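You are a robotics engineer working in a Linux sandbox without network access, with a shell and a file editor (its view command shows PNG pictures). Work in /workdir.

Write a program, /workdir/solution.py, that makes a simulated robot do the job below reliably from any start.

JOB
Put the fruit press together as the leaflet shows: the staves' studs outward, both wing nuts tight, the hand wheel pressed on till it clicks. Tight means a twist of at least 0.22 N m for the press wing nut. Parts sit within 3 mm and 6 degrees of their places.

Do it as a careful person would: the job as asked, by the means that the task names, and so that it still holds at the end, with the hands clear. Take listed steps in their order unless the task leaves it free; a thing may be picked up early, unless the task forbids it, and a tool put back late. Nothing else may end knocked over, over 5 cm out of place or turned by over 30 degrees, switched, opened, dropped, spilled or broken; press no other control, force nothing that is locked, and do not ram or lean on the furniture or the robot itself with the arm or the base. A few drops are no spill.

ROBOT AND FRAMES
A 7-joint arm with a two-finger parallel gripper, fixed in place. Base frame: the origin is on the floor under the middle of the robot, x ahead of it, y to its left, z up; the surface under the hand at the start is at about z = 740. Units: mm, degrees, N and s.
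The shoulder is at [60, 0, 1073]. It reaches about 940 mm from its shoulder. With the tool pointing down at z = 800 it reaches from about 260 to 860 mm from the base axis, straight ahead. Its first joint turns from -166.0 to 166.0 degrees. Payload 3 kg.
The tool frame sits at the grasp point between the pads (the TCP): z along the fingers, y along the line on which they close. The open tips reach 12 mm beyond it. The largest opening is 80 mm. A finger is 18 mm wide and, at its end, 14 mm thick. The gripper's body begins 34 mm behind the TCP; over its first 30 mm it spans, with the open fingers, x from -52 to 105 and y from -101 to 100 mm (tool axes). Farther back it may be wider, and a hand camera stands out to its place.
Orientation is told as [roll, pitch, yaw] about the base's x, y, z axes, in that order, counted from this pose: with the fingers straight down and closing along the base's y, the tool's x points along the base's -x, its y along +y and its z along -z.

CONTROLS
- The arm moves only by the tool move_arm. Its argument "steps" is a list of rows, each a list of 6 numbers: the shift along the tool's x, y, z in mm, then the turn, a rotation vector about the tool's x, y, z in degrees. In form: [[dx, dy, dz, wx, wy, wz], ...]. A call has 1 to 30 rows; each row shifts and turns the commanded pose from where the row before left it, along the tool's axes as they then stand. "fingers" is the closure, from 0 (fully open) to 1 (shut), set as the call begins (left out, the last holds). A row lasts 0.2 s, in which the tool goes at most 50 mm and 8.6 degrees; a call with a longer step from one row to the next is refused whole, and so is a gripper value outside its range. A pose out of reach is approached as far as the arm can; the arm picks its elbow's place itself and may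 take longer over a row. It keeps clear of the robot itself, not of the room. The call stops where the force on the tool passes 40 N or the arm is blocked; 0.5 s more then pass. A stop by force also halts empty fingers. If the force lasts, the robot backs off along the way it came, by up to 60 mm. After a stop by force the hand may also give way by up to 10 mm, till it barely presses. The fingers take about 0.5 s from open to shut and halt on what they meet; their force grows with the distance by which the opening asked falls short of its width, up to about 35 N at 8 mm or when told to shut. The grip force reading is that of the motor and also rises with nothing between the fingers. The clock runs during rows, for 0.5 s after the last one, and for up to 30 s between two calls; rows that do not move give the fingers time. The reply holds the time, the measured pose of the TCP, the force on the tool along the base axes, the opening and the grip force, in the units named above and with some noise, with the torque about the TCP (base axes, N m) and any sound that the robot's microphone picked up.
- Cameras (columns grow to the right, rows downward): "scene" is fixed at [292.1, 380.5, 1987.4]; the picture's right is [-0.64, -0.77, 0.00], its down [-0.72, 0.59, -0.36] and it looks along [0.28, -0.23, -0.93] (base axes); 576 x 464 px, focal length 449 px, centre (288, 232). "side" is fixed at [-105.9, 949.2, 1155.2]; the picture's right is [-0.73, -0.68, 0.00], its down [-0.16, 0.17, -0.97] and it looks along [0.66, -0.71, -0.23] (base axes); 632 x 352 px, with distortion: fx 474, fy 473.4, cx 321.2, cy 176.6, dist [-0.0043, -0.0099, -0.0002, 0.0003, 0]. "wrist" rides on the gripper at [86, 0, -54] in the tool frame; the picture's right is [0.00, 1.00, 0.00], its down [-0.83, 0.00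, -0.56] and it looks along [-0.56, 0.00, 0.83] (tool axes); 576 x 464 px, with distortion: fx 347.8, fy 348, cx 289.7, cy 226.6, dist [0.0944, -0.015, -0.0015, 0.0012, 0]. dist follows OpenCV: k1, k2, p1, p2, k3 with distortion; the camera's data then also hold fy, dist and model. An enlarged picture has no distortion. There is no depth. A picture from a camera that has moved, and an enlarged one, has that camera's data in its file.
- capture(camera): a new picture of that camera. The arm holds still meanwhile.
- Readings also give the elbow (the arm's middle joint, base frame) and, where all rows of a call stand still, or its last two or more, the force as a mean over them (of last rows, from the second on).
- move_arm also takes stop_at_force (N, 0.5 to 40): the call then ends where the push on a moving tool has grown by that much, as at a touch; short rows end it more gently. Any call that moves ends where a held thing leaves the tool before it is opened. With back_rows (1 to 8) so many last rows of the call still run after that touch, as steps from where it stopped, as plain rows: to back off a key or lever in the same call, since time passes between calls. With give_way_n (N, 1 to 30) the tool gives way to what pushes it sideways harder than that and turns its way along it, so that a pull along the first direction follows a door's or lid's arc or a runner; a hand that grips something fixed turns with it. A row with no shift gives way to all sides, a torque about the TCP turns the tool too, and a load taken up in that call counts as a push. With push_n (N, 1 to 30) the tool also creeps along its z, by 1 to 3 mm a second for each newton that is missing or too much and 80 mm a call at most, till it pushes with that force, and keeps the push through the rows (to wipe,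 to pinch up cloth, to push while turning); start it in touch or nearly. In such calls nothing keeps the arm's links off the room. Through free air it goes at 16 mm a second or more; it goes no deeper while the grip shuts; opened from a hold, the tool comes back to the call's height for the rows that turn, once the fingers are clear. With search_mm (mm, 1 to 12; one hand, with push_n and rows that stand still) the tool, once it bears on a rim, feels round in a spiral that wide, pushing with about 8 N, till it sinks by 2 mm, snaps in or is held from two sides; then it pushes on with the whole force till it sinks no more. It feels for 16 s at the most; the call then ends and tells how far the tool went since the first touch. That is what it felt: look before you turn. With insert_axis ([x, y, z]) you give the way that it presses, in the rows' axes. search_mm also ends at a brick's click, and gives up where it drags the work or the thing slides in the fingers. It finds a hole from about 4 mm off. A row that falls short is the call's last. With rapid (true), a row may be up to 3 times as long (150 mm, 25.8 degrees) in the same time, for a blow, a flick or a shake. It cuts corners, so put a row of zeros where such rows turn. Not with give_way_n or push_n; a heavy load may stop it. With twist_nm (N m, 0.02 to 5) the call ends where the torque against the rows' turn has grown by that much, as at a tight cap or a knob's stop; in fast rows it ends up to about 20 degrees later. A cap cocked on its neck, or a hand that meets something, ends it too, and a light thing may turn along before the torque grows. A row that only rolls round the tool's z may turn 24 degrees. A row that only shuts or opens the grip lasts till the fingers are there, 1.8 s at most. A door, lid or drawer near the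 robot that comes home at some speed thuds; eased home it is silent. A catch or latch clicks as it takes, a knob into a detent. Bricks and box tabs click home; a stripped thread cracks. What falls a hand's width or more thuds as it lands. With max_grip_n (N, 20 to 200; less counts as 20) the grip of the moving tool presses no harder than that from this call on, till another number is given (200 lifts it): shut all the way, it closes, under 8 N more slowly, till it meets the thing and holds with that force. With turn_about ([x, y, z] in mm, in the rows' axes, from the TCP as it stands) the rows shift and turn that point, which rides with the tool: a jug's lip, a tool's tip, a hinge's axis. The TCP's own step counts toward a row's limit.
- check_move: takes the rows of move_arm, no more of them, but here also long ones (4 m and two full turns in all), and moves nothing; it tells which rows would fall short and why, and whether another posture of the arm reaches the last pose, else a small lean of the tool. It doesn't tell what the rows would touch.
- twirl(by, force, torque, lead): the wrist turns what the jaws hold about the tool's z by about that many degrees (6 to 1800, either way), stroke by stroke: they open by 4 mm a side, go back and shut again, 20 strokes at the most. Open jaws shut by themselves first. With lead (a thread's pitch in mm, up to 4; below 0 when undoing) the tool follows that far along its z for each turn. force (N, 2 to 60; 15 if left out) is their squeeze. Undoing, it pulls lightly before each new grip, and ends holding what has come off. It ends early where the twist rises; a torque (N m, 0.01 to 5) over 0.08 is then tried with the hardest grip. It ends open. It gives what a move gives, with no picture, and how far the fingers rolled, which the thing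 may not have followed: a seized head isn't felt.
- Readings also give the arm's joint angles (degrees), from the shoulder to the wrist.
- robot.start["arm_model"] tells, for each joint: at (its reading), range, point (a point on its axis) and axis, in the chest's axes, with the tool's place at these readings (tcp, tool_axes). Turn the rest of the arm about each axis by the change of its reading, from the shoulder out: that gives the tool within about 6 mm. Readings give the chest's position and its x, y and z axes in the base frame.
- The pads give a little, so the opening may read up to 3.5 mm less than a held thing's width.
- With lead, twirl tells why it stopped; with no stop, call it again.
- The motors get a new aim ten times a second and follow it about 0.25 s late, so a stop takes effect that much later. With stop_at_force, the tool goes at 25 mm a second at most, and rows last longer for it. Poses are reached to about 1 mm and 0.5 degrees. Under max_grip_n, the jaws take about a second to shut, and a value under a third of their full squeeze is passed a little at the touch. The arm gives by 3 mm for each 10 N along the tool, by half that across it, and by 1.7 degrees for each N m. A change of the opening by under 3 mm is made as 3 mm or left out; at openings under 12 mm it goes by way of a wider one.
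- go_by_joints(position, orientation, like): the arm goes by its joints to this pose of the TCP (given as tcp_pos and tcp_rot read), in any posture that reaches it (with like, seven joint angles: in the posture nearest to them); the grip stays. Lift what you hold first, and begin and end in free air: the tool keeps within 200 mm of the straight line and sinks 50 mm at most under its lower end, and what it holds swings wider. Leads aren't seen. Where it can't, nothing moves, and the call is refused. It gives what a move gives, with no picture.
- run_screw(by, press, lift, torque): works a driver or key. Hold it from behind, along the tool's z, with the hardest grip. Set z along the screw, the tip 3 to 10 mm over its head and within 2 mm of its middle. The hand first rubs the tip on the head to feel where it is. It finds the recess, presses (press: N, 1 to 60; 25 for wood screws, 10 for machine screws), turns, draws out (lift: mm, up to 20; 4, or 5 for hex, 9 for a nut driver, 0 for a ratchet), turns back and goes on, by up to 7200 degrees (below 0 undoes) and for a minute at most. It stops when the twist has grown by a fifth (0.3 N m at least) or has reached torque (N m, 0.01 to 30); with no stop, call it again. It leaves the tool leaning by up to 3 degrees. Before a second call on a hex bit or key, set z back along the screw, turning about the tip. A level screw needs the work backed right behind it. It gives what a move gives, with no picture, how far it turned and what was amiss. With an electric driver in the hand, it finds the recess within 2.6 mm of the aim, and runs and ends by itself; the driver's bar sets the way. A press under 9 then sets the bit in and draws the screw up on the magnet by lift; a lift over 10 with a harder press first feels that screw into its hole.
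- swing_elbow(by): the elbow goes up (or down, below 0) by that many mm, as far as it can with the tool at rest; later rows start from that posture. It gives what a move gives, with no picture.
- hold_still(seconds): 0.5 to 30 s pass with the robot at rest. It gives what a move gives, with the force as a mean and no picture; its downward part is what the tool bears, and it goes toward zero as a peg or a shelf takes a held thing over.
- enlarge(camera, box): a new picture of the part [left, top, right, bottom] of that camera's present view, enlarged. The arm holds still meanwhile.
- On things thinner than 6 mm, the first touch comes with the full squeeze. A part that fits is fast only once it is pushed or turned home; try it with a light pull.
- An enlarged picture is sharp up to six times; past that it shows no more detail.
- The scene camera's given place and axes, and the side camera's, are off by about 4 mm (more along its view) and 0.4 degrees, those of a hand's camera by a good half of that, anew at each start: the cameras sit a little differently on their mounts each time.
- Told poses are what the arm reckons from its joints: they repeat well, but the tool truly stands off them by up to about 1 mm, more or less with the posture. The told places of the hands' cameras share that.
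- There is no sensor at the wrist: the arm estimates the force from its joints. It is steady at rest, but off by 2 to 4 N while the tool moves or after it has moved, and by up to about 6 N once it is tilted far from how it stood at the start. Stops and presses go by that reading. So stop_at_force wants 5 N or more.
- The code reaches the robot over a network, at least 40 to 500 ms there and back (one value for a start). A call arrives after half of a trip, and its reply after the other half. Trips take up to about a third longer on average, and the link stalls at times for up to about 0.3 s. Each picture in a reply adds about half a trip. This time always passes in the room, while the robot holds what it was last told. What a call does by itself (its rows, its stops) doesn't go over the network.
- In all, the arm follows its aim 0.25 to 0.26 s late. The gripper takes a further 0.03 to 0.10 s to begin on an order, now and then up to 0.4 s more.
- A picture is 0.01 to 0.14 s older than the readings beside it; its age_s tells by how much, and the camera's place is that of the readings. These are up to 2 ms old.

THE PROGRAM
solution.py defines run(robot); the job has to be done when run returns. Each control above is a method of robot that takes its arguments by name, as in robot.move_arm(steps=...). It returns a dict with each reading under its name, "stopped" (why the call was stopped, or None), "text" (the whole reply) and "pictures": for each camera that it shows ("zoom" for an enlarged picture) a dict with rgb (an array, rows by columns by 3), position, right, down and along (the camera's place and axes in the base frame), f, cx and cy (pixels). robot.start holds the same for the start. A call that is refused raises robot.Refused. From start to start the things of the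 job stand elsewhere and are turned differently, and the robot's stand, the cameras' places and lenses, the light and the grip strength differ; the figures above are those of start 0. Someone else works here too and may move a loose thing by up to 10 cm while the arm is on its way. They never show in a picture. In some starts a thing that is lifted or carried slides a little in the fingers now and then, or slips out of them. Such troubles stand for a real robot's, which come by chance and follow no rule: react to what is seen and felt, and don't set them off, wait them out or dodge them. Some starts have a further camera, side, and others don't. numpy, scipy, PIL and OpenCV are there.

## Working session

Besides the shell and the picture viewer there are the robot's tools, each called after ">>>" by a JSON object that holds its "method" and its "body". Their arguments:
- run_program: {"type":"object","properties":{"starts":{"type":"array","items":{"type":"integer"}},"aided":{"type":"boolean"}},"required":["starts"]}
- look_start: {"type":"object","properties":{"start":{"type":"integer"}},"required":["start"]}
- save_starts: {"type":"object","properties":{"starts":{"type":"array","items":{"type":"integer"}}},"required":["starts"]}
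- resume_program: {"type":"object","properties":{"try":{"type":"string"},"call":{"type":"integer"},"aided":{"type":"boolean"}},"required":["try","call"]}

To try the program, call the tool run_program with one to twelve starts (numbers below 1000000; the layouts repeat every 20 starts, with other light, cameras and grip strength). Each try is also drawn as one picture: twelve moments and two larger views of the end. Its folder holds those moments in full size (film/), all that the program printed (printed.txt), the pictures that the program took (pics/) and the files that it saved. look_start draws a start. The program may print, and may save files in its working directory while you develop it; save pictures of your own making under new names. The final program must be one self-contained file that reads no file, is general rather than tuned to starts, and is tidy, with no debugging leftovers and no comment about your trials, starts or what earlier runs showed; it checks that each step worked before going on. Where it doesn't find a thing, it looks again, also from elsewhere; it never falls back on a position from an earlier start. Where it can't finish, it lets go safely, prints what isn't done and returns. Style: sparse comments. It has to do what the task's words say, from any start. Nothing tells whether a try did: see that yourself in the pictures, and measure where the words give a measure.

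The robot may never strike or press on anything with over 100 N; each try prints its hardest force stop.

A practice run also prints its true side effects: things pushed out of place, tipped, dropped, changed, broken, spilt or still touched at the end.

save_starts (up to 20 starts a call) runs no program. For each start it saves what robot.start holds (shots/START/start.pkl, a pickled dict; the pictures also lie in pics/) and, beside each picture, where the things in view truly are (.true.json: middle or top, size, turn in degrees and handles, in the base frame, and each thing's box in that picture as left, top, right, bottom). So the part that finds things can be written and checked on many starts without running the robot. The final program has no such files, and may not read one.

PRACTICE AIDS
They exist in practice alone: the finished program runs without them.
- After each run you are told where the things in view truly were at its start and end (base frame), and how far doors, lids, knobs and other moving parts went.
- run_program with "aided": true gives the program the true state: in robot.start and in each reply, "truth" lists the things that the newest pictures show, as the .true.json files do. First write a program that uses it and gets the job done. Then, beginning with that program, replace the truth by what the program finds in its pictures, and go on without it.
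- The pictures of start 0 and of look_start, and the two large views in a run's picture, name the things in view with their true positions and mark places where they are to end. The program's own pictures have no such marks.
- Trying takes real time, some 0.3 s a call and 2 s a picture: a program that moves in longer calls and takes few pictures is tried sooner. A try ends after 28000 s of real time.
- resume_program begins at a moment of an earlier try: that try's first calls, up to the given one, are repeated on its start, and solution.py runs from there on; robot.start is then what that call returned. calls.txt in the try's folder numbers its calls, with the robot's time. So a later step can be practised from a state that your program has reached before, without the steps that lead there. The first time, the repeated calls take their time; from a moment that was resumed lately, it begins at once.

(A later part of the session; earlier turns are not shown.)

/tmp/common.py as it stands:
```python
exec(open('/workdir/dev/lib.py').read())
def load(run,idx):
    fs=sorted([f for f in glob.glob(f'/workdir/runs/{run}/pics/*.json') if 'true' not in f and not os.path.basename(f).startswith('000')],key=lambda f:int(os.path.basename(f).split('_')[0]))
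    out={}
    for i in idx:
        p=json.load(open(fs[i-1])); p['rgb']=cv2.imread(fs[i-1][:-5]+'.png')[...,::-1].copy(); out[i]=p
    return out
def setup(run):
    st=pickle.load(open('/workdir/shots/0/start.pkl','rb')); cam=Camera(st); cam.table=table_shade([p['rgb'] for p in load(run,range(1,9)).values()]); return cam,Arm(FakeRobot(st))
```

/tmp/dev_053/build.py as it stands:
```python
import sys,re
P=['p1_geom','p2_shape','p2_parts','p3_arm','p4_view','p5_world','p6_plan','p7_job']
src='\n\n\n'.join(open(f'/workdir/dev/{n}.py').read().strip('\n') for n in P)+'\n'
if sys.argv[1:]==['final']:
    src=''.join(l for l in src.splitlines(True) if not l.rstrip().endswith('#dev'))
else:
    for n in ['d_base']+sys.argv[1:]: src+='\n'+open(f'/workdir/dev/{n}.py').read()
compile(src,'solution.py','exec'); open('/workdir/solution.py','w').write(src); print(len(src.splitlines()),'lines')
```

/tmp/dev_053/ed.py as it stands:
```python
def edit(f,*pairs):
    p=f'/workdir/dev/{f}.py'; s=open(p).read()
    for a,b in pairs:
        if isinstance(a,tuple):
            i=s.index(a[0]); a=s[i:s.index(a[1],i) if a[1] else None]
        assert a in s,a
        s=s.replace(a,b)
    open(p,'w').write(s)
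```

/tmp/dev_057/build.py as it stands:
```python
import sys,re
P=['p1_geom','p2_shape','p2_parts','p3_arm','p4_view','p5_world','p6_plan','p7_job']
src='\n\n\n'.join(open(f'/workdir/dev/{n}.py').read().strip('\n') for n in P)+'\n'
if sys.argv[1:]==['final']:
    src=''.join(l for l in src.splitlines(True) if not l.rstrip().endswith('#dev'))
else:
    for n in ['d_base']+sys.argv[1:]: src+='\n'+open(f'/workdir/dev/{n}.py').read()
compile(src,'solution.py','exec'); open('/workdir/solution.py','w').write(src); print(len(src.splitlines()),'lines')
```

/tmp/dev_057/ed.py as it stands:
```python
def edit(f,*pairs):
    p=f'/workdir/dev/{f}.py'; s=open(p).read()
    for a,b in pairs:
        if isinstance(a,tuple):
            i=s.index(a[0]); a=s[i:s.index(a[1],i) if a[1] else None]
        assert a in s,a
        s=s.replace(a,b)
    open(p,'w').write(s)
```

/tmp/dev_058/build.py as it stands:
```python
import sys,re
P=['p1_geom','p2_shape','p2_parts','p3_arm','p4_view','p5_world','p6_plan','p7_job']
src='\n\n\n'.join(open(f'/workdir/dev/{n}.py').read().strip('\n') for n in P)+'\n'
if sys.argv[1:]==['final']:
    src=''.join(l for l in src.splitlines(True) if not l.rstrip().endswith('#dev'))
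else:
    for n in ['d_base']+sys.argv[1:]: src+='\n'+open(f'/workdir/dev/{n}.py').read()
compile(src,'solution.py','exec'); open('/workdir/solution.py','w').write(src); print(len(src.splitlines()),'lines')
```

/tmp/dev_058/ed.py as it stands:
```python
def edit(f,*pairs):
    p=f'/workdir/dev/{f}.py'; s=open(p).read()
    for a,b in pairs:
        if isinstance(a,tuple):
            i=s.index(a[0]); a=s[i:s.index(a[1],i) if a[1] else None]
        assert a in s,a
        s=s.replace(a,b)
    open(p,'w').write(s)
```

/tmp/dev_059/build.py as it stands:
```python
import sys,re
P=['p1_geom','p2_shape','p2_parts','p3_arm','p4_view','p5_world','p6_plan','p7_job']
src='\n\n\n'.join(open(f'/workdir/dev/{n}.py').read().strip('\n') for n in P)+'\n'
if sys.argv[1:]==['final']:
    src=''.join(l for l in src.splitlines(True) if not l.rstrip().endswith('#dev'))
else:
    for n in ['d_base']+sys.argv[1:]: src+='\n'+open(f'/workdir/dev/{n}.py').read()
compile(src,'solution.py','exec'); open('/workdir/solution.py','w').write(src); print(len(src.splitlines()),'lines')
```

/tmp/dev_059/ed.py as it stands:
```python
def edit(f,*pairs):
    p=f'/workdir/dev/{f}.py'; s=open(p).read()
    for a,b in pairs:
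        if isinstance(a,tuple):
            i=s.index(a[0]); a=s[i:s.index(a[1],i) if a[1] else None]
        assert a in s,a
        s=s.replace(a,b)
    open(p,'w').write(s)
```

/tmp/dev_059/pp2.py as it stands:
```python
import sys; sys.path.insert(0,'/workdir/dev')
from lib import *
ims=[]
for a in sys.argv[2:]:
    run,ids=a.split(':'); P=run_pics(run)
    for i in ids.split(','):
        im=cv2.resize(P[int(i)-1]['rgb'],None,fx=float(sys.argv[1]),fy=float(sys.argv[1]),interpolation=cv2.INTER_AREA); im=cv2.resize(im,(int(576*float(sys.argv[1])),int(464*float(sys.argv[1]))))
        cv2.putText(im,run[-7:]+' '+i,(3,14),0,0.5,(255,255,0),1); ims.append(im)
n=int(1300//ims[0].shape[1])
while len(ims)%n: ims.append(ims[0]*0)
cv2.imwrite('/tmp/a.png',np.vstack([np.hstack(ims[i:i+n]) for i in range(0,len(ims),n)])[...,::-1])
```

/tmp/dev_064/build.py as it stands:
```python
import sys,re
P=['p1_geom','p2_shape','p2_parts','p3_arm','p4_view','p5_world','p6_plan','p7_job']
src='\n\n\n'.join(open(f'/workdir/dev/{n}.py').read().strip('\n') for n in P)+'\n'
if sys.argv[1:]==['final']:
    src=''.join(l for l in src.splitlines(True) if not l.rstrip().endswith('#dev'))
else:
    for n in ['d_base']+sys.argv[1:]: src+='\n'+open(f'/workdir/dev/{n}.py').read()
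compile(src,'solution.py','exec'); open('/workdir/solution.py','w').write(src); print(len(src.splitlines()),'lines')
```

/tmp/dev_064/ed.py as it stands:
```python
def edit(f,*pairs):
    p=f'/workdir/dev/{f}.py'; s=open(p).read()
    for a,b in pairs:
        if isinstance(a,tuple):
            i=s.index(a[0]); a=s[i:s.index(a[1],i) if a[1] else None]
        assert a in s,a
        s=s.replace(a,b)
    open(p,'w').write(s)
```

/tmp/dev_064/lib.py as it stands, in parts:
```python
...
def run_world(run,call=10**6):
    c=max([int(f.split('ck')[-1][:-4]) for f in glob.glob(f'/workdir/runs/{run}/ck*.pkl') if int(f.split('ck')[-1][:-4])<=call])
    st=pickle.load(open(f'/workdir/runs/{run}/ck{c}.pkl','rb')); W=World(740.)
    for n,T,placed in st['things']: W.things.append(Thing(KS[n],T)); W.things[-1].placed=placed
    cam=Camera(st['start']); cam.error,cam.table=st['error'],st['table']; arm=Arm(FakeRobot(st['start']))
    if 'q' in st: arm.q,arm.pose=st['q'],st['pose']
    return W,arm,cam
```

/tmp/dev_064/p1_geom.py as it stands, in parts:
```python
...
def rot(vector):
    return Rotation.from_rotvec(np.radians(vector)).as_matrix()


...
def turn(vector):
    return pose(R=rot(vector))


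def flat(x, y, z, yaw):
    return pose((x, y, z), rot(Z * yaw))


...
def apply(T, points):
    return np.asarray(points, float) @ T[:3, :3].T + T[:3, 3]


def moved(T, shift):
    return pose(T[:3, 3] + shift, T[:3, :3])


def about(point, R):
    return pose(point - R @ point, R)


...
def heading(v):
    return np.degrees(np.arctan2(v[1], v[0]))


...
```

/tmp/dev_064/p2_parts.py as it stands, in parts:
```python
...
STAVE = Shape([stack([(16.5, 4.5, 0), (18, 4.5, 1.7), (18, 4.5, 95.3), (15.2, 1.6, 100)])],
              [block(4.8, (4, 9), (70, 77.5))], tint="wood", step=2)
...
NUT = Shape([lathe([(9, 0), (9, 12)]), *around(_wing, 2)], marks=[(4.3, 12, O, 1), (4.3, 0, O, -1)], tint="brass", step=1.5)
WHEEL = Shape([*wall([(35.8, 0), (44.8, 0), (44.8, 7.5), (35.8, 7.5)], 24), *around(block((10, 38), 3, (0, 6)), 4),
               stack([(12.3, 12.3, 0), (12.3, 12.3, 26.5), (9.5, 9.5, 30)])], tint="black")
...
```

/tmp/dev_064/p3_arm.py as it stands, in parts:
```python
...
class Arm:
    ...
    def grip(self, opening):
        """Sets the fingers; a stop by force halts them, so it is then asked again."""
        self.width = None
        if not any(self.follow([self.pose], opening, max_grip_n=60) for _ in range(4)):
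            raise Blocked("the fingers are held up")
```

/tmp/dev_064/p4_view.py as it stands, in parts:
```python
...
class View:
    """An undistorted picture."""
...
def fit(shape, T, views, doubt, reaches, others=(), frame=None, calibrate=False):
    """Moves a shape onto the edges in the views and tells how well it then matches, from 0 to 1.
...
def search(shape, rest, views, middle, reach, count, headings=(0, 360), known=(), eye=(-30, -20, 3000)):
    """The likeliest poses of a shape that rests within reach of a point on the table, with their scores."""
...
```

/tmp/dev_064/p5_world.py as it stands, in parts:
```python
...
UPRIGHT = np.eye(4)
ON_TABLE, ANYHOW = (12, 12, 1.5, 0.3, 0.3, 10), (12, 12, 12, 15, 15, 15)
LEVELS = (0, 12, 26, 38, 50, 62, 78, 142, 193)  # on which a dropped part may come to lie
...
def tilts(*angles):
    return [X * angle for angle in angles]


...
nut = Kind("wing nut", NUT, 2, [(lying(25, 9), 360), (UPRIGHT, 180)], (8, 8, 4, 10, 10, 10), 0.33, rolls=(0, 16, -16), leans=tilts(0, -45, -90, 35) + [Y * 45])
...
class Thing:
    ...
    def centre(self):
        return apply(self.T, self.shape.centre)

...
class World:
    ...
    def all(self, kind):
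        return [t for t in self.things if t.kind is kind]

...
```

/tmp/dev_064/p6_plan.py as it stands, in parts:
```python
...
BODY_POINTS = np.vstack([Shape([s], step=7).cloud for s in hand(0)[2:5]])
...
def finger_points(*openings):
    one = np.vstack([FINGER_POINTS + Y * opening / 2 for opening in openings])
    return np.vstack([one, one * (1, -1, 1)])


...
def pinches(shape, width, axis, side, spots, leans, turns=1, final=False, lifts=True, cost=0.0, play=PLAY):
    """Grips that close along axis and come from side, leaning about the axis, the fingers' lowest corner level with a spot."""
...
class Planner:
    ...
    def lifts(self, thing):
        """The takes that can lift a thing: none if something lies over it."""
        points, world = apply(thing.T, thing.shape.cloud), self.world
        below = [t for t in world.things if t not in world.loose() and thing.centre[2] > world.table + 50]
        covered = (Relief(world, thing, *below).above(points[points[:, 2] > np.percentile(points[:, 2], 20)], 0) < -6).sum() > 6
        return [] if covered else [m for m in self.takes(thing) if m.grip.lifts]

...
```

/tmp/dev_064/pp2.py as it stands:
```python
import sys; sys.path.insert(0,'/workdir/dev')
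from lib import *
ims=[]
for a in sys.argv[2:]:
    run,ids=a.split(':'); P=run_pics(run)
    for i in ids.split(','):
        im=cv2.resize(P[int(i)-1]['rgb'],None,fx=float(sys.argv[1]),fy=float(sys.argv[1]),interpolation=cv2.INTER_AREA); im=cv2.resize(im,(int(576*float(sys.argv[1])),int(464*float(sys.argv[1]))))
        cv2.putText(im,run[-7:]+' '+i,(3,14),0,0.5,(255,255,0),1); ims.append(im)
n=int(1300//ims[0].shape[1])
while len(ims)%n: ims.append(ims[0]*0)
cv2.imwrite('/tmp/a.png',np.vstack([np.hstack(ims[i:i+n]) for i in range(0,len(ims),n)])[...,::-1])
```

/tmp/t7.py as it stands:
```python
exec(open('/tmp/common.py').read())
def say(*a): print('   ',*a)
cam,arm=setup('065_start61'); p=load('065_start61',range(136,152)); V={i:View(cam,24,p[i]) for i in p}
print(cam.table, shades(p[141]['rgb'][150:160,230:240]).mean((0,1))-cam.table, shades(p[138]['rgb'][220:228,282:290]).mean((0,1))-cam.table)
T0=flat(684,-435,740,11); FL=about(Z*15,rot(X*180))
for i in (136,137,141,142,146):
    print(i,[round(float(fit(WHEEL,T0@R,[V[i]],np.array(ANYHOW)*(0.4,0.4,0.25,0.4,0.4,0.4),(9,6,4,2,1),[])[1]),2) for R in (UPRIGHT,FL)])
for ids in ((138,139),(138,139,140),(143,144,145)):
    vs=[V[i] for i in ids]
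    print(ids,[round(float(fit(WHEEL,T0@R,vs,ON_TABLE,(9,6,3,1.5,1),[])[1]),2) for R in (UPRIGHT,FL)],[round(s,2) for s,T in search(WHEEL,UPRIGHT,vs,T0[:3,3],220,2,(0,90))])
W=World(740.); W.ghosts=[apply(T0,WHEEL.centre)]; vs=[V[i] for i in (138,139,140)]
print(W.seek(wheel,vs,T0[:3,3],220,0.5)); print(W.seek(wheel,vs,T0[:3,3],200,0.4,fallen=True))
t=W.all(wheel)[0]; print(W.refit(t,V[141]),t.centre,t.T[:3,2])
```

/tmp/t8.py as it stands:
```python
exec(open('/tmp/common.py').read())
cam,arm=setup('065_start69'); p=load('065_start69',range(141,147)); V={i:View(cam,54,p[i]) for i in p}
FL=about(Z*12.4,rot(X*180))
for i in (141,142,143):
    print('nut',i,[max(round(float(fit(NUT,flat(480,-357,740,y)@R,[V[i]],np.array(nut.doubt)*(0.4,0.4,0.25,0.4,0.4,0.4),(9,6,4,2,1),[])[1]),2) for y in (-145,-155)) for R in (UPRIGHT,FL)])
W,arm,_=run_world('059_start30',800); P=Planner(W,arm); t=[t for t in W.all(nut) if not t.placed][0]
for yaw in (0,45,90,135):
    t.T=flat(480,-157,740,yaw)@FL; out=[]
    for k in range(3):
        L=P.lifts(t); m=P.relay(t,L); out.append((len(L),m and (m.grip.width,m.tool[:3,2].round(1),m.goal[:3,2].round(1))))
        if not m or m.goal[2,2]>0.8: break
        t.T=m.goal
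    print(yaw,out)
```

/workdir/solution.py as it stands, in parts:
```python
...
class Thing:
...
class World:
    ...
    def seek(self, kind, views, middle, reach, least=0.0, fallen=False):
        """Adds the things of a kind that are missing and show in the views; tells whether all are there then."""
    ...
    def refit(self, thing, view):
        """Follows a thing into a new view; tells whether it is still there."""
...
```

```bash
cd /workdir; sed -n 330,630p dev/p7_job.py
```

```text
            arm.grip(80)
            thing.T = move.goal
        arm.shift(Z * 2 * ABOVE, 10)
        thing.views, thing.known = [], False

    def free_up(self, things, places=None, depth=2):
        """Does one thing that makes one of the things easier to take; tells whether there was anything to try."""
        planner = self.planner
        for thing in things:
            if not thing.known and not self.inspect(thing):
                return True
            if self.world.wedged(thing) and len(thing.trail) < 3:
                if move := planner.squeeze(thing):
                    self.unwedge(thing, move)
                if move or depth and self.free_up(planner.hindrances(thing, planner.squeeze), None, depth - 1):
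                    return True
            if move := planner.relay(thing, planner.lifts(thing), places):
                if self.carry(thing, move, 20):
                    self.set_down(move.goal)
                return True
        for thing in things if depth else ():
            if self.free_up(planner.hindrances(thing, lambda t: planner.relay(t, planner.lifts(t))), None, depth - 1):
                return True
        for thing in things:
            lure = planner.lure(thing)
            move = planner.drag(thing, lure)
            if not move and depth and self.free_up(planner.hindrances(thing, lambda t: planner.drag(t, lure)), None, depth - 1):
                return True
            if move := move or len(thing.trail) < 12 and planner.drag(thing, lure, -50):
                self.drag(thing, move)
                return True
        return False

    def fetch(self, kind, goals, height):
        """Gets a loose part of a kind into a grip that can set it at one of the goals and holds it over that, unless something is lost meanwhile."""
        planner = self.planner
        for _ in range(16):
            if self.upset:
                return False
            if all(t.placed for t in self.world.all(kind)):
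                self.search_all()
            loose = sorted((t for t in self.world.all(kind) if not t.placed), key=planner.effort)
            if not loose:
                raise Blocked(f"a {kind.name} wasn't found")
            thing = loose[0]
            if not thing.known and not self.inspect(thing):
                continue
            if thing.views: check(thing) #dev
            if move := planner.bring(thing, [m for m in planner.lifts(thing) if m.grip.final], goals, hover=height):
                if self.carry(thing, move, height):
                    return True
            elif not self.free_up(loose, goals):
                break
        raise Blocked(f"no {kind.name} could be taken")


# ---------------------------------------------------------------- the job

HOVER, TIGHT = 10.0, 0.75
OFFSETS = [np.zeros(3), np.zeros(3), X, -X, Y, -Y]


class Job(Worker):
    def aim_at(self, goal, reference, engage):
        """The tool pose that puts the held part at the goal, from one picture of both."""
        low = apply(moved(goal, Z * engage), self.held.shape.hull.corners * (1, 1, 0.3))
        view = self.picture(np.vstack([low, apply(reference.T, reference.shape.hull.corners)]) if self.held.kind is stave else None)
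        self.see_held(view)
        others = self.world.screens(reference.centre, reference)
        T, quality = fit(reference.shape, reference.T, [view], (1, 1, 0.5, 0.05, 0.05, 0.3), (2, 1, 0.6, 0.4), others, frame=pose(goal[:3, 3]))
        seen = T @ inv(reference.T) @ goal if quality > 0.2 else goal
        say("target", reference.kind.name, "%.2f" % quality, seen[:3, 3] - goal[:3, 3], rotvec(seen[:3, :3] @ goal[:3, :3].T)) #dev
        return seen @ inv(self.in_hand)

    def insert(self, goal, engage, reference):
        """Lowers the held part onto its place, which it enters engage mm before it is home."""
        arm, thing = self.arm, self.held
        for offset in OFFSETS:
            tool = moved(self.aim_at(goal, reference, engage), offset)
            if Relief(self.world, thing).gaps(tool[None], BODY_POINTS, 1.5)[0, 0] < 1:
                break
            tool = moved(tool, Dev.off) #dev
            arm.home_in(moved(tool, Z * (engage + 5)), self.in_hand[:3, 3])
            level, enough = tool[2, 3], np.clip(engage / 2 - 1, 3, 8)
            if self.lower(level - 1, engage + 15, 8) > 2.5 and abs(arm.pose[2, 3] - level - engage) > 3:
                self.lower(level - 1, engage + 15, 14)
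            if enough < arm.pose[2, 3] - level < engage + 6 and thing.kind is not nut:
                start = arm.pose #dev
                arm.follow([arm.pose] * 2, push_n=10, search_mm=2.5, insert_axis=(-arm.pose[2, :3]).tolist())
                say("searched", (arm.pose - start)[:3, 3], gap(arm.pose, start)[1], arm.force) #dev
                if arm.pose[2, 3] - level < engage - 2:
                    self.lower(level - 1, engage + 15, 10)
            if arm.pose[2, 3] - level < enough:
                say("IN", thing.kind.name, (arm.pose @ self.in_hand - goal)[:3, 3]) #dev
                return
            arm.through([moved(tool, Z * (engage + HOVER))], step=10)
        raise Blocked(f"the {thing.kind.name} doesn't go in")

    def seated(self, thing, goal):
        """Looks whether a part that was let go sits at its place."""
        thing.T, others = goal, self.world.screens(goal[:3, 3], thing)
        views, corners = [], apply(goal, thing.shape.hull.corners)
        outside = heading(goal[:3, 1] if thing.kind is stave else self.arm.kin.shoulder - thing.centre)
        for side in (None, 50, -50):
            if side:
                self.go(*self.planner.viewpoint(thing, 260, self.camera.mount, toward(outside + side) + Z))
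            views.append(self.picture(corners))
            T, quality = fit(thing.shape, goal, views, (1.5, 1.5, 5, 3, 3, 4), (7, 4, 2, 1, 0.7), others)
            off = norm((apply(T, thing.shape.centre) - thing.centre) / (4, 4, 3)), angle_between(T[:3, 2], Z)
            say("seated", thing.kind.name, "%.2f" % quality, apply(T, thing.shape.centre) - thing.centre, off[1], stud_sign(T, views, others) if thing.kind is stave else "") #dev
            if quality > 0.25 and off[0] < 1 and off[1] < 4 and (thing.kind is not stave or stud_sign(T, views, others) > 0.15):
                check(thing) #dev
                return True
        thing.T, thing.known, thing.doubt, self.upset = T, False, ANYHOW, True
        return False

    def plain_fit(self, goal, engage, reference):
        self.insert(goal, engage, reference)
        self.let_go()
        return goal

    def off_centre(self, thing):
        """How far a part has to move to be at its place, as seen from above; infinite if it isn't seen there."""
        base = self.world.all(press)[0]
        self.go(*self.planner.viewpoint(thing, 280, self.camera.mount))
        view = self.picture(apply(base.T, PRESS.hull.corners))
        (seen, quality), (under, _) = (fit(t.shape, t.T, [view], (2, 2, 0.3, 0.1, 0.1, 1), (5, 3, 2, 1, 0.6), self.world.screens(t.centre, t))
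                                       for t in (thing, base))
        say("centre", "%.2f %.2f" % (quality, _), (under @ inv(base.T) @ thing.T - seen)[:3, 3]) #dev
        return (under @ inv(base.T) @ thing.T - seen)[:3, 3] * (1, 1, 0) if quality > 0.33 else np.full(3, np.inf)

    def centred_fit(self, goal, engage, reference):
        """Sets a part on that has play, and shifts it till it is in the middle."""
        arm, thing = self.arm, self.held
        self.insert(goal, engage, reference)
        tool = arm.pose
        for _ in range(4):
            self.let_go()
            thing.T = goal
            miss = self.off_centre(thing)
            if not 1.6 < norm(miss) < 6:
                break
            self.go(moved(tool, Z * ABOVE), self.move.goal_q, self.move.grip.opening)
            arm.through([moved(tool, Z * 20), tool], step=10)
            arm.grip(0)
            self.held, tool = thing, moved(tool, 0.85 * miss)
            arm.through([tool], step=1)
        else:
            self.let_go()
        return goal

    def screw_fit(self, goal, engage, reference):
        """Starts a nut by its wing tips and then tightens it."""
        arm, thing = self.arm, self.held
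        back = arm.q[6] + 100
        goal = goal @ turn(Z * back)
        arm.roll(-back)
        self.insert(goal, engage, reference)
        start, axis = arm.pose, apply(arm.pose @ self.in_hand, Z * 6)
        arm.follow([pose(Z * -k / 20) @ about(axis, rot(Z * -8 * k)) @ start for k in range(1, 26)])
        self.held = None
        arm.grip(54)
        tight = self.tighten(np.array([*axis[:2], self.base[2, 3] + NUT_SEAT + 27]))
        goal = flat(*goal[:2, 3], self.base[2, 3] + NUT_SEAT, heading(arm.pose[:, 0]) + 45)
        arm.roll(-20)
        arm.shift(Z * ABOVE, step=20)
        if not tight and self.seated(thing, goal):
            raise Trouble("a wing nut doesn't get tight")
        return goal

    def tighten(self, over):
        """Drives a nut's wings round with the fingers' edges, half a turn a stroke; tells whether the twist has risen."""
        arm = self.arm
        centre = pose(over, rot(Z * (heading(arm.pose[:, 1]) - 90 + 148)) @ DOWN)
        for _ in range(18):
            arm.grip(54)
            arm.through([centre @ turn(Z * arm.rolled(centre))], step=5)
            arm.roll(-102 - arm.rolled(centre))
            arm.grip(24)
            twist = 0
            log = [] #dev
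            for _ in range(20):
                if arm.rolled(centre) > 99 or gap(arm.pose, centre)[0] > 6:
                    break
                arm.roll(min(102 - arm.rolled(centre), 10 if twist > 0.3 else 34))
                twist = abs(arm.reply["wrist_torque"][2])
                log.append(twist) #dev
                if twist > TIGHT: say("stroke TIGHT", np.array(log) * 10, arm.force) #dev
                if twist > TIGHT:
                    return True
            say("stroke", np.array(log) * 10, arm.force) #dev
        return False

    def click_fit(self, goal, engage, reference):
        arm = self.arm
        arm.heard.clear()
        self.insert(goal, engage, reference)
        for force, step in ((24, 1.2), (34, 1.2), (39, 1.2), (39, 4)):
            level = arm.pose[2, 3] #dev
            arm.shift(Z * -35, step, stop_at_force=force)
            say("push", arm.pose[2, 3] - level, arm.force, arm.heard) #dev
            if any(word in line for line in arm.heard for word in ("snap", "click")):
                self.let_go()
                return moved(goal, Z * -1.3)
        self.let_go()
        raise Trouble("the hand wheel doesn't click")

    def install(self, name, kind, place, yaws, engage, reference, fix):
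        """Fetches a part, fixes it at a place on the press and looks whether it sits there."""
        if self.fetch(kind, [self.base @ place @ turn(Z * yaw) for yaw in yaws], engage + HOVER):
            thing = self.held
            if self.seated(thing, fix(self.move.goal, engage, self.world.all(reference)[0])):
                thing.placed = name
                checkpoint(self) #dev

    def steps(self):
        """The leaflet's steps that are not done, in their order."""
        plain, round_about = self.plain_fit, range(0, 360, 15)
        steps = [("stave ring", ring, pose(Z * RING_SEAT), range(0, 360, 45), 10.4, press, plain)]
        steps += [(f"stave {k}", stave, flat(0, 0, STAVE_SEAT, angle - 90) @ pose(Y * SLOT_RADIUS), [0], 18, ring, plain)
                  for k, angle in enumerate((22.5, -22.5, 67.5, -67.5, 112.5, -112.5, 157.5, -157.5), 1)]
        steps += [("hoop", hoop, pose(Z * HOOP_SEAT), (0, 180), 22.5, press, self.centred_fit)]
        steps += [(f"sleeve {k}", sleeve, pose((*post, SLEEVE_SEAT)), round_about, POST_TOP - SLEEVE_SEAT, press, plain) for k, post in enumerate(POSTS, 1)]
        steps += [("yoke", yoke, pose(Z * YOKE_SEAT), (90, 270), POST_TOP - YOKE_SEAT - 27, press, plain)]
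        steps += [(f"wing nut {k}", nut, pose((*post, POST_TOP - 8)), round_about, 8, yoke, self.screw_fit) for k, post in enumerate(POSTS, 1)]
        steps += [("hand wheel", wheel, pose(Z * WHEEL_SEAT), range(0, 360, 90), 18, yoke, self.click_fit)]
        return [step for step in steps if step[0] not in [t.placed for t in self.world.things]]

    def awkward(self):
        """The loose parts that lie on the press, or that will be hard to take when their turn comes."""
        world, built, gone = self.world, [], []
        found = [t for t in world.loose() if (np.abs(apply(inv(self.base), t.centre) - Z * 150) < (90, 125, 122)).all()]
        for kind, steps in itertools.groupby(self.steps(), lambda step: step[1]) if not found else ():
            parts = [Thing(kind, self.base @ place @ turn(Z * yaws[0])) for _, _, place, yaws, *_ in steps]
            loose = [t for t in world.loose() if t.kind is kind]
            for thing in loose:
                with world.supposing([t for t in gone + loose if t is not thing], built + parts * (kind is stave)):
                    found += [thing] * (bool(thing.trail) or len(self.planner.lifts(thing)) < 4)
            built, gone = built + parts, gone + loose
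        return sorted(found, key=self.planner.effort)

    def review(self):
        """The hoop lies loose on the studs, so it is looked at once more before the yoke covers it."""
        for thing in self.world.all(hoop):
            if thing.placed and norm(self.off_centre(thing)) > 2.4:
                thing.placed, thing.known, thing.doubt, self.upset = False, False, ANYHOW, True

    def assemble(self):
        """Does the steps; at first, and after any mishap, it brings forward whatever the growing press would put out of reach."""
        tries, in_doubt = collections.Counter(), False
        while steps := self.steps():
            name = steps[0][0]
            try:
                self.empty_hand()
                if in_doubt:
                    in_doubt = False
                    self.take_stock()
                if name == "yoke" and not self.upset:
                    self.review()
                self.upset = self.upset and tries[name, True] < 40 and self.free_up(self.awkward())
                tries[name, self.upset] += 1
                if tries[name, False] > 14:
                    raise Trouble(f"the {name} doesn't get into its place")
                if not self.upset:
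                    say("STEP", name) #dev
                    self.install(*steps[0])
            except (Slip, Blocked) as trouble:
                say("BLOCKED", trouble) #dev
                print(f"Trying again: {trouble}.")
                in_doubt = isinstance(trouble, Blocked)
                tries[trouble.args] += 1
                if tries[trouble.args] > (6 if in_doubt else 40):
                    raise

    def leave(self):
        """Lets go of whatever is held and lifts the hand clear."""
        arm = self.arm
        with contextlib.suppress(Trouble):
            if arm.width:
                self.empty_hand()
        arm.through(self.planner.rise(arm.pose, arm.q, max(arm.pose[2, 3] + 70, TABLE + 250))[0][1:])


def run(robot):
    job = Job(robot)
    Dev.job = job #dev
    try:
        job.survey()
        job.assemble()
        print("The press is put together.")
    except Exception as trouble:
        say("TROUBLE", trouble, traceback.format_exc()) #dev
        print(f"Stopped because {trouble}. Not done: {', '.join(step[0] for step in job.steps())}.")
    job.leave()
```

```bash
cd /workdir/dev && python3 - <<'E'
from ed import edit
edit('p5_world',
('leans=tilts(0, -45, -90, 35) + [Y * 45])','leans=tilts(0, -45, -90, 35, 90) + [Y * 45])'),
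('''        return shared.mean() > 0.33
''','''        return shared.mean() > 0.33 or points[:, 2].min() < self.table - 14
'''),
('''        rolls = thing.kind.rolls + [about(Z * shape.centre[2], rot(X * 180))] * (thing.kind in (stave, wheel) and not thing.known)
''','''        pivots = {stave: [50], wheel: [15, 3.75], nut: [12.4] * bool(abs(thing.T[2, 2]) > 0.5)}.get(thing.kind, [])
        rolls = thing.kind.rolls + [about(Z * pivot, rot(X * 180)) for pivot in pivots if not thing.known]
'''),
)
edit('p6_plan',
('''        + pinches(NUT, 43, X, Z, [(0, 0, 13.5)], [0], final=True)
''','''        + pinches(NUT, 43, X, -Z, [(0, 0, 22), (0, 0, 20)], range(-60, 61, 5), cost=1)
        + pinches(NUT, 43, X, Z, [(0, 0, 13.5)], [0], final=True)
'''))
E
cd /workdir; cat dev/lib.py | head -30; python3 dev/build.py; python3 -c "
exec(open('/workdir/dev/lib.py').read())
print(STAVE.centre,WHEEL.centre,NUT.centre)"; (time python3 /tmp/t7.py) 2>&1 | tail -20 & (time python3 /tmp/t8.py) 2>&1 | tail -20; wait; python3 dev/build.py final
```

```text
import sys,time; sys.path.insert(0,'/workdir/dev')
from util import *
def say(*a): pass
def check(*a): pass
def keep(*a): pass
def checkpoint(*a): pass
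class Dev: off=np.zeros(3)
PARTS=['p1_geom','p2_shape','p2_parts','p3_arm','p4_view','p5_world','p6_plan','p7_job']
for _n in PARTS:
    _f=f'/workdir/dev/{_n}.py'
    if os.path.exists(_f): exec(compile(open(_f).read(),_f,'exec'))
np.set_printoptions(precision=2,suppress=True,linewidth=170)
STARTS=[0,2,5,8,9,10,11,13,14,16,18,19]
def data(s): return pickle.load(open(f'/workdir/runs/008_start{s}/data.pkl','rb'))
def draw(view,items,k=1,col=(0,255,0),img=None):
    img=np.ascontiguousarray(np.clip(view.rgb,0,255).astype(np.uint8)) if img is None else img
    if k!=1: img=cv2.resize(img,None,fx=k,fy=k,interpolation=cv2.INTER_CUBIC)
    for sh,T in items:
        uv=view.outline(sh,T,[(a,b) for a,b in items if b is not T])[1]
        for u in (uv+.5)*k-.5: cv2.circle(img,tuple(int(round(c*16)) for c in u),10,col,-1,cv2.LINE_AA,4)
    return img
def reading(T,opening=80):
    return dict(tcp_pos=T[:3,3],tcp_rot=Rotation.from_matrix(T[:3,:3]@DOWN).as_euler('xyz',degrees=True),opening=opening)
def survey_views(d):
    cam=Camera(d['start']); V=[View(cam,80,p) for T,p in d['shots']]; cam.table=table_shade([v.rgb for v in V]); return cam,V
KS={k.name:k for k in LOOSE+[press,rack,leaflet,basket]}
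class FakeRobot:
    def __init__(s,start): s.start=start
def offline(s):
    out=pickle.load(open('/tmp/worlds2.pkl','rb')); d=data(s)
2035 lines
[ 0.    2.25 50.  ] [ 0.  0. 15.] [ 0.   0.  12.4]
nut 141 [0.21, 0.7]
nut 142 [0.2, 0.69]
nut 143 [0.18, 0.42]
0 [(60, (43, array([ 0. ,  0.3, -1. ]), array([ 0., -0., -1.]))), (62, (43, array([ 0., -0., -1.]), array([ 0., -0., -1.]))), (62, (43, array([ 0., -0., -1.]), array([ 0., -0., -1.])))]
45 [(64, (43, array([-0.1,  0.1, -1. ]), array([ 0., -0., -1.]))), (63, (43, array([ 0., -0., -1.]), array([ 0., -0., -1.]))), (63, (43, array([ 0., -0., -1.]), array([ 0., -0., -1.])))]
90 [(66, (43, array([-0.3,  0. , -0.9]), array([ 0., -0., -1.]))), (54, (43, array([ 0., -0., -1.]), array([ 0., -0., -1.]))), (60, (43, array([ 0., -0., -1.]), array([ 0., -0., -1.])))]
135 [(54, (43, array([ 0.,  0., -1.]), array([ 0.,  0., -1.]))), (56, (43, array([ 0.,  0., -1.]), array([ 0.,  0., -1.]))), (56, (43, array([ 0.,  0., -1.]), array([ 0.,  0., -1.])))]

real	0m7.685s
user	0m7.282s
sys	0m0.288s
[5.08 0.08 0.12] [-0.2  -0.04 -0.04] [-0.73 -0.03 -0.08]
136 [0.64, 0.33]
137 [0.66, 0.33]
141 [0.62, 0.36]
142 [0.58, 0.1]
146 [0.62, 0.36]
(138, 139) [0.53, 0.33] [0.92, 0.15]
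(138, 139, 140) [0.54, 0.34] [0.84, 0.14]
(143, 144, 145) [0.56, 0.32] [0.77, 0.18]
False
    FOUND hand wheel 0.48 True [ 683.28 -436.29  756.48] [-0.    0.01  1.  ]
True
    refit hand wheel 0.62 [0.78 0.52 1.65] 0.3083507564767719
True [ 684.06 -435.75  755.21] [-0.  0.  1.]

real	0m25.597s
user	0m24.926s
sys	0m0.632s
1940 lines
```

```bash
cd /workdir/dev && python3 - <<'E'
from ed import edit
edit('p6_plan',
('''[(0, 0, 22), (0, 0, 20)], range(-60, 61, 5), cost=1)''','''[(0, y, 22.5) for y in (-6, -4, 0, 4, 6)], range(-60, 61, 5), cost=1)'''))
E
cd /workdir; (time python3 /tmp/t8.py) 2>&1 | tail -20
```

```text
nut 141 [0.21, 0.7]
nut 142 [0.2, 0.69]
nut 143 [0.18, 0.42]
0 [(112, (43, array([ 0. ,  0.3, -0.9]), array([ 0., -0., -1.]))), (113, (43, array([ 0. ,  0.1, -1. ]), array([ 0., -0., -1.]))), (113, (43, array([ 0. ,  0.1, -1. ]), array([ 0., -0., -1.])))]
45 [(119, (43, array([-0.1,  0.1, -1. ]), array([ 0., -0., -1.]))), (115, (43, array([-0.1,  0.1, -1. ]), array([ 0., -0., -1.]))), (115, (43, array([-0.1,  0.1, -1. ]), array([ 0., -0., -1.])))]
90 [(123, (43, array([-0.3,  0. , -0.9]), array([ 0., -0., -1.]))), (97, (43, array([-0.3,  0. , -0.9]), array([ 0., -0., -1.]))), (111, (43, array([-0.3,  0. , -0.9]), array([ 0., -0., -1.])))]
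135 [(102, (43, array([ 0.1,  0.1, -1. ]), array([ 0.,  0., -1.]))), (106, (43, array([ 0.1,  0.1, -1. ]), array([ 0.,  0., -1.]))), (106, (43, array([ 0.1,  0.1, -1. ]), array([ 0.,  0., -1.])))]

real	0m8.267s
user	0m8.063s
sys	0m0.416s
```

```bash
cd /workdir; cat > /tmp/t9.py <<'E'
exec(open('/tmp/common.py').read())
FL=about(Z*12.4,rot(X*180))
W,arm,_=run_world('059_start30',800); P=Planner(W,arm); t=[t for t in W.all(nut) if not t.placed][0]
t.T=flat(480,-157,740,0)@FL
L=P.lifts(t)
seen=set()
for m in L:
    G=m.grip.G
    for s in (90,-90):
        rest=turn(X*s); lift=-apply(rest,NUT.centre)*(1,1,0)-Z*(NUT.hull.corners@rest[2,:3]).min()
        goal=moved(rest,lift); tool=goal@G
        if tool[2,2]<-0.3:
            print(m.grip.width,G[:3,3],G[:3,2],s,tool[2,2].round(2),apply(tool,finger_points(m.grip.opening))[:,2].min().round(1),apply(tool,BODY_POINTS)[:,2].min().round(1),round(m.cost,1))
E
python3 /tmp/t9.py | head -70
```

```text
43 [ 0.   -2.39  8.15] [ 0.   -0.34  0.94] 90 -0.34 -6.0 -27.6 4.4
43 [ 0.   -1.7   7.82] [ 0.   -0.42  0.91] 90 -0.42 -5.9 -21.7 4.9
43 [0.   2.39 8.15] [0.   0.34 0.94] -90 -0.34 -6.0 -77.0 5.0
43 [0.   1.61 8.15] [ 0.   -0.34  0.94] 90 -0.34 -2.0 -23.6 5.2
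43 [0.   0.99 7.61] [0.   0.5  0.87] -90 -0.5 -5.8 -60.9 5.4
43 [0.   1.7  7.82] [0.   0.42 0.91] -90 -0.42 -5.9 -69.3 5.4
43 [0.   3.61 8.15] [ 0.   -0.34  0.94] 90 -0.34 0.0 -21.6 5.7
43 [0.   0.27 7.51] [0.   0.57 0.82] -90 -0.57 -5.5 -52.0 5.7
43 [ 0.   -1.61  8.15] [0.   0.34 0.94] -90 -0.34 -2.0 -73.0 5.8
43 [ 0.   -0.45  7.52] [0.   0.64 0.77] -90 -0.64 -5.2 -42.7 5.8
43 [ 0.   -2.39  8.15] [ 0.   -0.34  0.94] 90 -0.34 -6.0 -77.0 5.8
43 [0.   2.3  7.82] [ 0.   -0.42  0.91] 90 -0.42 -1.9 -17.7 5.8
43 [ 0.   -1.17  7.65] [0.   0.71 0.71] -90 -0.71 -4.7 -33.0 5.9
43 [ 0.   -0.99  7.61] [ 0.   -0.5   0.87] 90 -0.5 -5.8 -60.9 6.1
43 [ 0.   -1.7   7.82] [ 0.   -0.42  0.91] 90 -0.42 -5.9 -69.3 6.2
43 [ 0.   -3.61  8.15] [0.   0.34 0.94] -90 -0.34 0.0 -71.0 6.3
43 [0.   0.45 7.52] [ 0.   -0.64  0.77] 90 -0.64 -5.2 -42.7 6.4
43 [ 0.   -0.27  7.51] [ 0.   -0.57  0.82] 90 -0.57 -5.5 -52.0 6.4
43 [ 0.   -2.3   7.82] [0.   0.42 0.91] -90 -0.42 -1.9 -65.3 6.4
43 [0.   1.17 7.65] [ 0.   -0.71  0.71] 90 -0.71 -4.7 -33.0 6.4
43 [0.   4.3  7.82] [ 0.   -0.42  0.91] 90 -0.42 0.1 -15.7 6.6
43 [0.   1.61 8.15] [ 0.   -0.34  0.94] 90 -0.34 -2.0 -73.0 6.6
43 [ 0.   -3.01  7.61] [0.   0.5  0.87] -90 -0.5 -1.8 -56.9 6.9
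43 [ 0.   -0.99  7.61] [ 0.   -0.5   0.87] 90 -0.5 -5.8 -15.5 6.9
43 [ 0.   -3.73  7.51] [0.   0.57 0.82] -90 -0.57 -1.5 -48.0 7.0
43 [0.   3.61 8.15] [ 0.   -0.34  0.94] 90 -0.34 0.0 -71.0 7.1
43 [0.   2.3  7.82] [ 0.   -0.42  0.91] 90 -0.42 -1.9 -65.3 7.1
43 [ 0.   -4.3   7.82] [0.   0.42 0.91] -90 -0.42 0.1 -63.3 7.2
43 [ 0.   -4.45  7.52] [0.   0.64 0.77] -90 -0.64 -1.2 -38.7 7.3
43 [ 0.   -1.87  7.89] [0.   0.77 0.64] -90 -0.77 -4.1 -22.9 7.3
43 [0.   3.01 7.61] [ 0.   -0.5   0.87] 90 -0.5 -1.8 -56.9 7.6
43 [0.   3.73 7.51] [ 0.   -0.57  0.82] 90 -0.57 -1.5 -48.0 7.7
43 [0.   1.87 7.89] [ 0.   -0.77  0.64] 90 -0.77 -4.1 -22.9 7.8
43 [0.   4.45 7.52] [ 0.   -0.64  0.77] 90 -0.64 -1.2 -38.7 7.8
43 [0.   4.3  7.82] [ 0.   -0.42  0.91] 90 -0.42 0.1 -63.3 7.9
43 [ 0.   -5.01  7.61] [0.   0.5  0.87] -90 -0.5 0.2 -54.9 8.4
43 [0.   3.01 7.61] [ 0.   -0.5   0.87] 90 -0.5 -1.8 -11.5 8.4
43 [ 0.   -5.17  7.65] [0.   0.71 0.71] -90 -0.71 -0.7 -29.0 8.4
43 [ 0.   -5.73  7.51] [0.   0.57 0.82] -90 -0.57 0.5 -46.0 8.5
43 [0.   5.17 7.65] [ 0.   -0.71  0.71] 90 -0.71 -0.7 -29.0 9.0
43 [0.   2.83 7.65] [0.   0.71 0.71] -90 -0.71 -8.7 -37.0 9.0
43 [0.   5.01 7.61] [ 0.   -0.5   0.87] 90 -0.5 0.2 -54.9 9.0
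43 [0.   5.73 7.51] [ 0.   -0.57  0.82] 90 -0.57 0.5 -46.0 9.2
43 [ 0.   -6.45  7.52] [0.   0.64 0.77] -90 -0.64 0.8 -36.7 9.5
43 [ 0.   -2.83  7.65] [ 0.   -0.71  0.71] 90 -0.71 -8.7 -37.0 9.6
43 [0.   5.01 7.61] [ 0.   -0.5   0.87] 90 -0.5 0.2 -9.5 9.8
43 [0.   6.45 7.52] [ 0.   -0.64  0.77] 90 -0.64 0.8 -36.7 10.1
43 [ 0.   -5.87  7.89] [0.   0.77 0.64] -90 -0.77 -0.1 -18.9 10.3
43 [0.   5.87 7.89] [ 0.   -0.77  0.64] 90 -0.77 -0.1 -18.9 10.8
43 [0.   2.13 7.89] [0.   0.77 0.64] -90 -0.77 -8.1 -26.9 11.0
43 [0.   4.27 7.51] [0.   0.57 0.82] -90 -0.57 -9.5 -56.0 11.5
43 [ 0.   -2.13  7.89] [ 0.   -0.77  0.64] 90 -0.77 -8.1 -26.9 11.5
43 [0.   3.55 7.52] [0.   0.64 0.77] -90 -0.64 -9.2 -46.7 11.7
43 [ 0.   -7.17  7.65] [0.   0.71 0.71] -90 -0.71 1.3 -27.0 12.0
43 [ 0.   -4.27  7.51] [ 0.   -0.57  0.82] 90 -0.57 -9.5 -56.0 12.1
43 [ 0.   -3.55  7.52] [ 0.   -0.64  0.77] 90 -0.64 -9.2 -46.7 12.3
43 [0.   7.17 7.65] [ 0.   -0.71  0.71] 90 -0.71 1.3 -27.0 12.5
43 [0.   4.99 7.61] [0.   0.5  0.87] -90 -0.5 -9.8 -64.9 13.1
43 [ 0.   -4.99  7.61] [ 0.   -0.5   0.87] 90 -0.5 -9.8 -64.9 13.8
43 [ 0.   -4.99  7.61] [ 0.   -0.5   0.87] 90 -0.5 -9.8 -19.5 14.6
43 [0.   4.13 7.89] [0.   0.77 0.64] -90 -0.77 -10.1 -28.9 15.0
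43 [ 0.   -5.7   7.82] [ 0.   -0.42  0.91] 90 -0.42 -9.9 -25.7 15.1
43 [ 0.   -4.13  7.89] [ 0.   -0.77  0.64] 90 -0.77 -10.1 -28.9 15.5
43 [0.   5.7  7.82] [0.   0.42 0.91] -90 -0.42 -9.9 -73.3 15.6
43 [ 0.   -5.7   7.82] [ 0.   -0.42  0.91] 90 -0.42 -9.9 -73.3 16.4
43 [0.   4.83 7.65] [0.   0.71 0.71] -90 -0.71 -10.7 -39.0 16.4
43 [ 0.   -4.83  7.65] [ 0.   -0.71  0.71] 90 -0.71 -10.7 -39.0 17.0
43 [ 0.   -7.87  7.89] [0.   0.77 0.64] -90 -0.77 1.9 -16.9 17.7
43 [0.   7.87 7.89] [ 0.   -0.77  0.64] 90 -0.77 1.9 -16.9 18.2
```

```bash
cd /workdir/dev && python3 - <<'E'
from ed import edit
edit('p6_plan',
('''[(0, y, 22.5) for y in (-6, -4, 0, 4, 6)], range(-60, 61, 5), cost=1)''','''[(0, y, 22.5) for y in (-4, 0, 4)], range(-50, 51, 5), cost=1)'''),
('''        if thing.kind is wheel and thing.T[2, 2] < 0.5:
''','''        if thing.kind is nut and thing.T[2, 2] < -0.8:
            options += [[(turn(X * angle), 0), (turn(X * -angle), 0)] for angle in (117, 135)]
        if thing.kind is wheel and thing.T[2, 2] < 0.5:
'''))
E
cd /workdir; sed -i 's/range(3)/range(4)/' /tmp/t8.py; (time python3 /tmp/t8.py) 2>&1 | tail -20; cat > /tmp/t10.py <<'E'
exec(open('/tmp/common.py').read())
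def say(*a): print('   ',*a)
cam,arm=setup('065_start69'); p=load('065_start69',range(136,152)); V={i:View(cam,54,p[i]) for i in p}
for i in p: print(i,V[i].eye, p[i]['f'])
E
python3 /tmp/t10.py
```

```text
nut 141 [0.21, 0.7]
nut 142 [0.2, 0.69]
nut 143 [0.18, 0.42]
0 [(76, (43, array([ 0. , -0.8, -0.6]), array([ 0.6, -0.6, -0.5]))), (25, (43, array([-0.,  0., -1.]), array([-0., -1.,  0.]))), (135, (43, array([ 0. ,  0.4, -0.9]), array([-0. , -0.4,  0.9])))]
45 [(81, (43, array([-0.5,  0.5, -0.6]), array([ 0.9, -0. , -0.5]))), (27, (43, array([-0.,  0., -1.]), array([0.7, 0.7, 0. ]))), (123, (43, array([-0.5, -0.5, -0.8]), array([0.3, 0.3, 0.9])))]
90 [(84, (43, array([-0.8,  0. , -0.6]), array([ 0.9, -0. , -0.5]))), (27, (43, array([-0.,  0., -1.]), array([0.7, 0.7, 0. ]))), (123, (43, array([-0.5, -0.5, -0.8]), array([0.3, 0.3, 0.9])))]
135 [(69, (43, array([-0.5, -0.5, -0.6]), array([ 0.6, -0.6, -0.5]))), (25, (43, array([-0.,  0., -1.]), array([ 0., -1.,  0.]))), (135, (43, array([ 0. ,  0.4, -0.9]), array([ 0. , -0.4,  0.9])))]

real	0m7.629s
user	0m7.454s
sys	0m0.370s
136 [ 592.1 -304.5  790.2] 888.0
137 [ 604.4 -315.   915.3] 1387.3
138 [ 584.6 -296.   864.4] 1102.8
139 [ 712.4  -45.5 1037.2] 347.8
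140 [ 746.5  -29.3 1059.1] 1000.7
141 [ 528.8 -427.7  878. ] 1110.2
142 [ 546.1 -413.3  877.2] 1110.8
143 [ 402.  -316.8  877.9] 1110.2
144 [ 479.8 -355.4 1105.1] 347.8
145 [ 480.8 -251.3 1088.3] 347.8
146 [ 374.7 -357.8 1087.7] 347.8
147 [ 410.1 -145.3 1210. ] 347.8
148 [ 438.4   35.5 1210.1] 347.8
149 [ 376.   208.5 1209.9] 347.8
150 [ 240.8  332.9 1209.6] 347.8
151 [ 429.1  536.6 1209.7] 347.8
```

```bash
cd /workdir; cat > /tmp/t10.py <<'E'
exec(open('/tmp/common.py').read())
def say(*a): print('   ',*a)
cam,arm=setup('065_start69'); p=load('065_start69',range(136,152)); V={i:View(cam,54,p[i]) for i in p}
c=np.array([480,-357,752.])
W=World(740.); W.ghosts=[c]; vs=[V[i] for i in (144,145,146)]
other=Thing(nut,flat(900,500,740,0)); W.things.append(other)
print(W.seek(nut,vs[:2],c,220,0.5) or W.seek(nut,vs,c,220,0.5) or W.seek(nut,vs,c,200,0.4,fallen=True))
t=W.all(nut)[1]; print(W.refit(t,V[141]),t.centre,t.T[:3,2])
t=Thing(nut,flat(480,-357,740,-150)); W.things[1]=t; print(W.refit(t,V[141]),t.centre,t.T[:3,2])
E
time python3 /tmp/t10.py; python3 dev/build.py final; grep -nE 'say\(|Dev\.|#dev' solution.py; python3 -m pyflakes solution.py 2>&1 | head; cat runs/065_start69/calls.txt | wc -l; grep -n "enlarge\|capture" runs/065_start69/calls.txt | sed -n 139,146p | cut -c1-160
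```

```text
False
1942 lines
python3.13: No module named pyflakes
2270
720:720 1265.0 s capture
843:843 1417.6 s enlarge
846:846 1421.4 s enlarge
849:849 1424.3 s enlarge
852:852 1430.9 s enlarge
854:854 1434.2 s capture
856:856 1436.6 s capture
858:858 1438.9 s captureTraceback (most recent call last):
  File "/tmp/t10.py", line 8, in <module>
    t=W.all(nut)[1]; print(W.refit(t,V[141]),t.centre,t.T[:3,2])
      ~~~~~~~~~~^^^
IndexError: list index out of range

real	0m18.448s
user	0m17.815s
sys	0m0.840s
```

```bash
cd /workdir; cat > /tmp/t11.py <<'E'
exec(open('/tmp/common.py').read())
cam,arm=setup('065_start69'); p=load('065_start69',range(136,152)); V={i:View(cam,54,p[i]) for i in p}
c=np.array([480,-357,740.]); FL=about(Z*12.4,rot(X*180)); vs=[V[i] for i in (144,145,146)]
T,q=fit(NUT,flat(480,-357,740,-150)@FL,[V[141],V[142]],ANYHOW,(9,6,4,2,1),[]); print(q,T)
for v in vs: print([round(fit(NUT,T@R,[v],ANYHOW,(9,6,3,1.5,1),[])[1],2) for R in (UPRIGHT,FL)])
print([round(fit(NUT,T@R,vs,ANYHOW,(9,6,3,1.5,1),[])[1],2) for R in (UPRIGHT,FL)])
for rest,per in nut.rests+nut.perches[4*len(LEVELS):4*len(LEVELS)+1]:
    print(rest[:3,2],rest[:3,3],[(round(s,2),apply(T,NUT.centre).round(),round(heading(T[:,0]))) for s,T in search(NUT,rest,vs,c,200,3,(0,per))])
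E
python3 /tmp/t11.py; python3 dev/pp2.py 1 065_start69:141,144,145,146; sed -n '/^def search/,/^def /p' dev/p4_view.py
```

```text
0.7800657911279313 [[  -0.82   -0.57    0.    483.13]
 [  -0.57    0.82   -0.   -363.  ]
 [  -0.     -0.     -1.    767.12]
 [   0.      0.      0.      1.  ]]
[0.72, 0.62]
[0.54, 0.51]
[0.66, 0.56]
[0.44, 0.32]
[ 0. -1.  0.] [ 0.  12.5  9. ] [(0.4, array([ 474., -351.,  749.]), 180), (0.31, array([ 477., -366.,  749.]), 0), (0.3, array([ 465., -369.,  749.]), 36)]
[0. 0. 1.] [0. 0. 0.] [(0.59, array([ 477., -357.,  752.]), 36), (0.14, array([ 297., -540.,  752.]), 0), (0.14, array([ 465., -543.,  752.]), 0)]
[ 0. -0. -1.] [ 0.   0.1 24.8] [(0.72, array([ 474., -357.,  752.]), -144), (0.15, array([ 285., -540.,  752.]), 0), (0.14, array([ 462., -555.,  752.]), 180)]
def search(shape, rest, views, middle, reach, count, headings=(0, 360), known=(), eye=(-30, -20, 3000)):
    """The likeliest poses of a shape that rests within reach of a point on the table, with their scores."""
    points, out, side, step = template(shape, rest, np.array(eye, float))
    pad = int(norm(points[:, :2]).max() / step) + 3
    n = np.ceil(np.asarray(reach) / step).astype(int) * np.ones(2, int)
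    xs, ys = (middle[k] + step * np.arange(-n[k] - pad, n[k] + pad + 1) for k in (0, 1))
    levels = np.round(points[:, 2] / (3 * step)) * 3 * step
    grid = np.stack([*np.meshgrid(xs, ys, indexing="ij"), np.zeros((len(xs), len(ys)))], axis=-1)
    sums = {z: np.zeros((len(xs), len(ys), 4), np.float32) for z in set(levels)}
    for view in views:
        features = view.features(shape.tint, 0.6 * step * view.f / (view.eye[2] - middle[2]), known)
        for z in sums:
            uv, depth = view.project(grid + Z * (middle[2] + z))
            sums[z] += cv2.remap(features, np.float32(np.where(depth[..., None] > 50, uv, -9)), None, cv2.INTER_LINEAR)
    maps = {z: np.ascontiguousarray(np.moveaxis(s[..., :3] / np.maximum(s[..., 3:], min(1.5, 0.7 * len(views))), -1, 0)) for z, s in sums.items()}

    def cut(layer, at):
        i, j = np.round(at[:2] / step).astype(int) + pad
        return layer[i:i + 2 * n[0] + 1, j:j + 2 * n[1] + 1]

    yaws = np.linspace(*headings, int(np.ceil(np.ptp(headings) * (pad - 2) / 150)), endpoint=False)
    best, turned = np.full(2 * n + 1, -9, np.float32), np.zeros(2 * n + 1)
    for yaw in yaws:
        R, score = rot(Z * yaw), np.zeros(2 * n + 1, np.float32)
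        for p, o, s, z in zip(points @ R.T, out @ R.T, side, levels):
            c, d = float(o[0] ** 2 - o[1] ** 2) / len(points), float(2 * o[0] * o[1]) / len(points)
            score += c * cut(maps[z][0], p) + d * cut(maps[z][1], p)
            if s:
                score += (cut(maps[z][2], p - step * o) - cut(maps[z][2], p + step * o)) * float(s / np.abs(side).sum())
        turned[score > best] = yaw
        best = np.maximum(best, score)
    peaks = np.argwhere(best == ndimage.maximum_filter(best, 7))
    peaks = peaks[np.argsort(-best[tuple(peaks.T)])[:count]]
    return [(float(best[i, j]), flat(xs[i + pad], ys[j + pad], middle[2], turned[i, j]) @ rest) for i, j in peaks]
```

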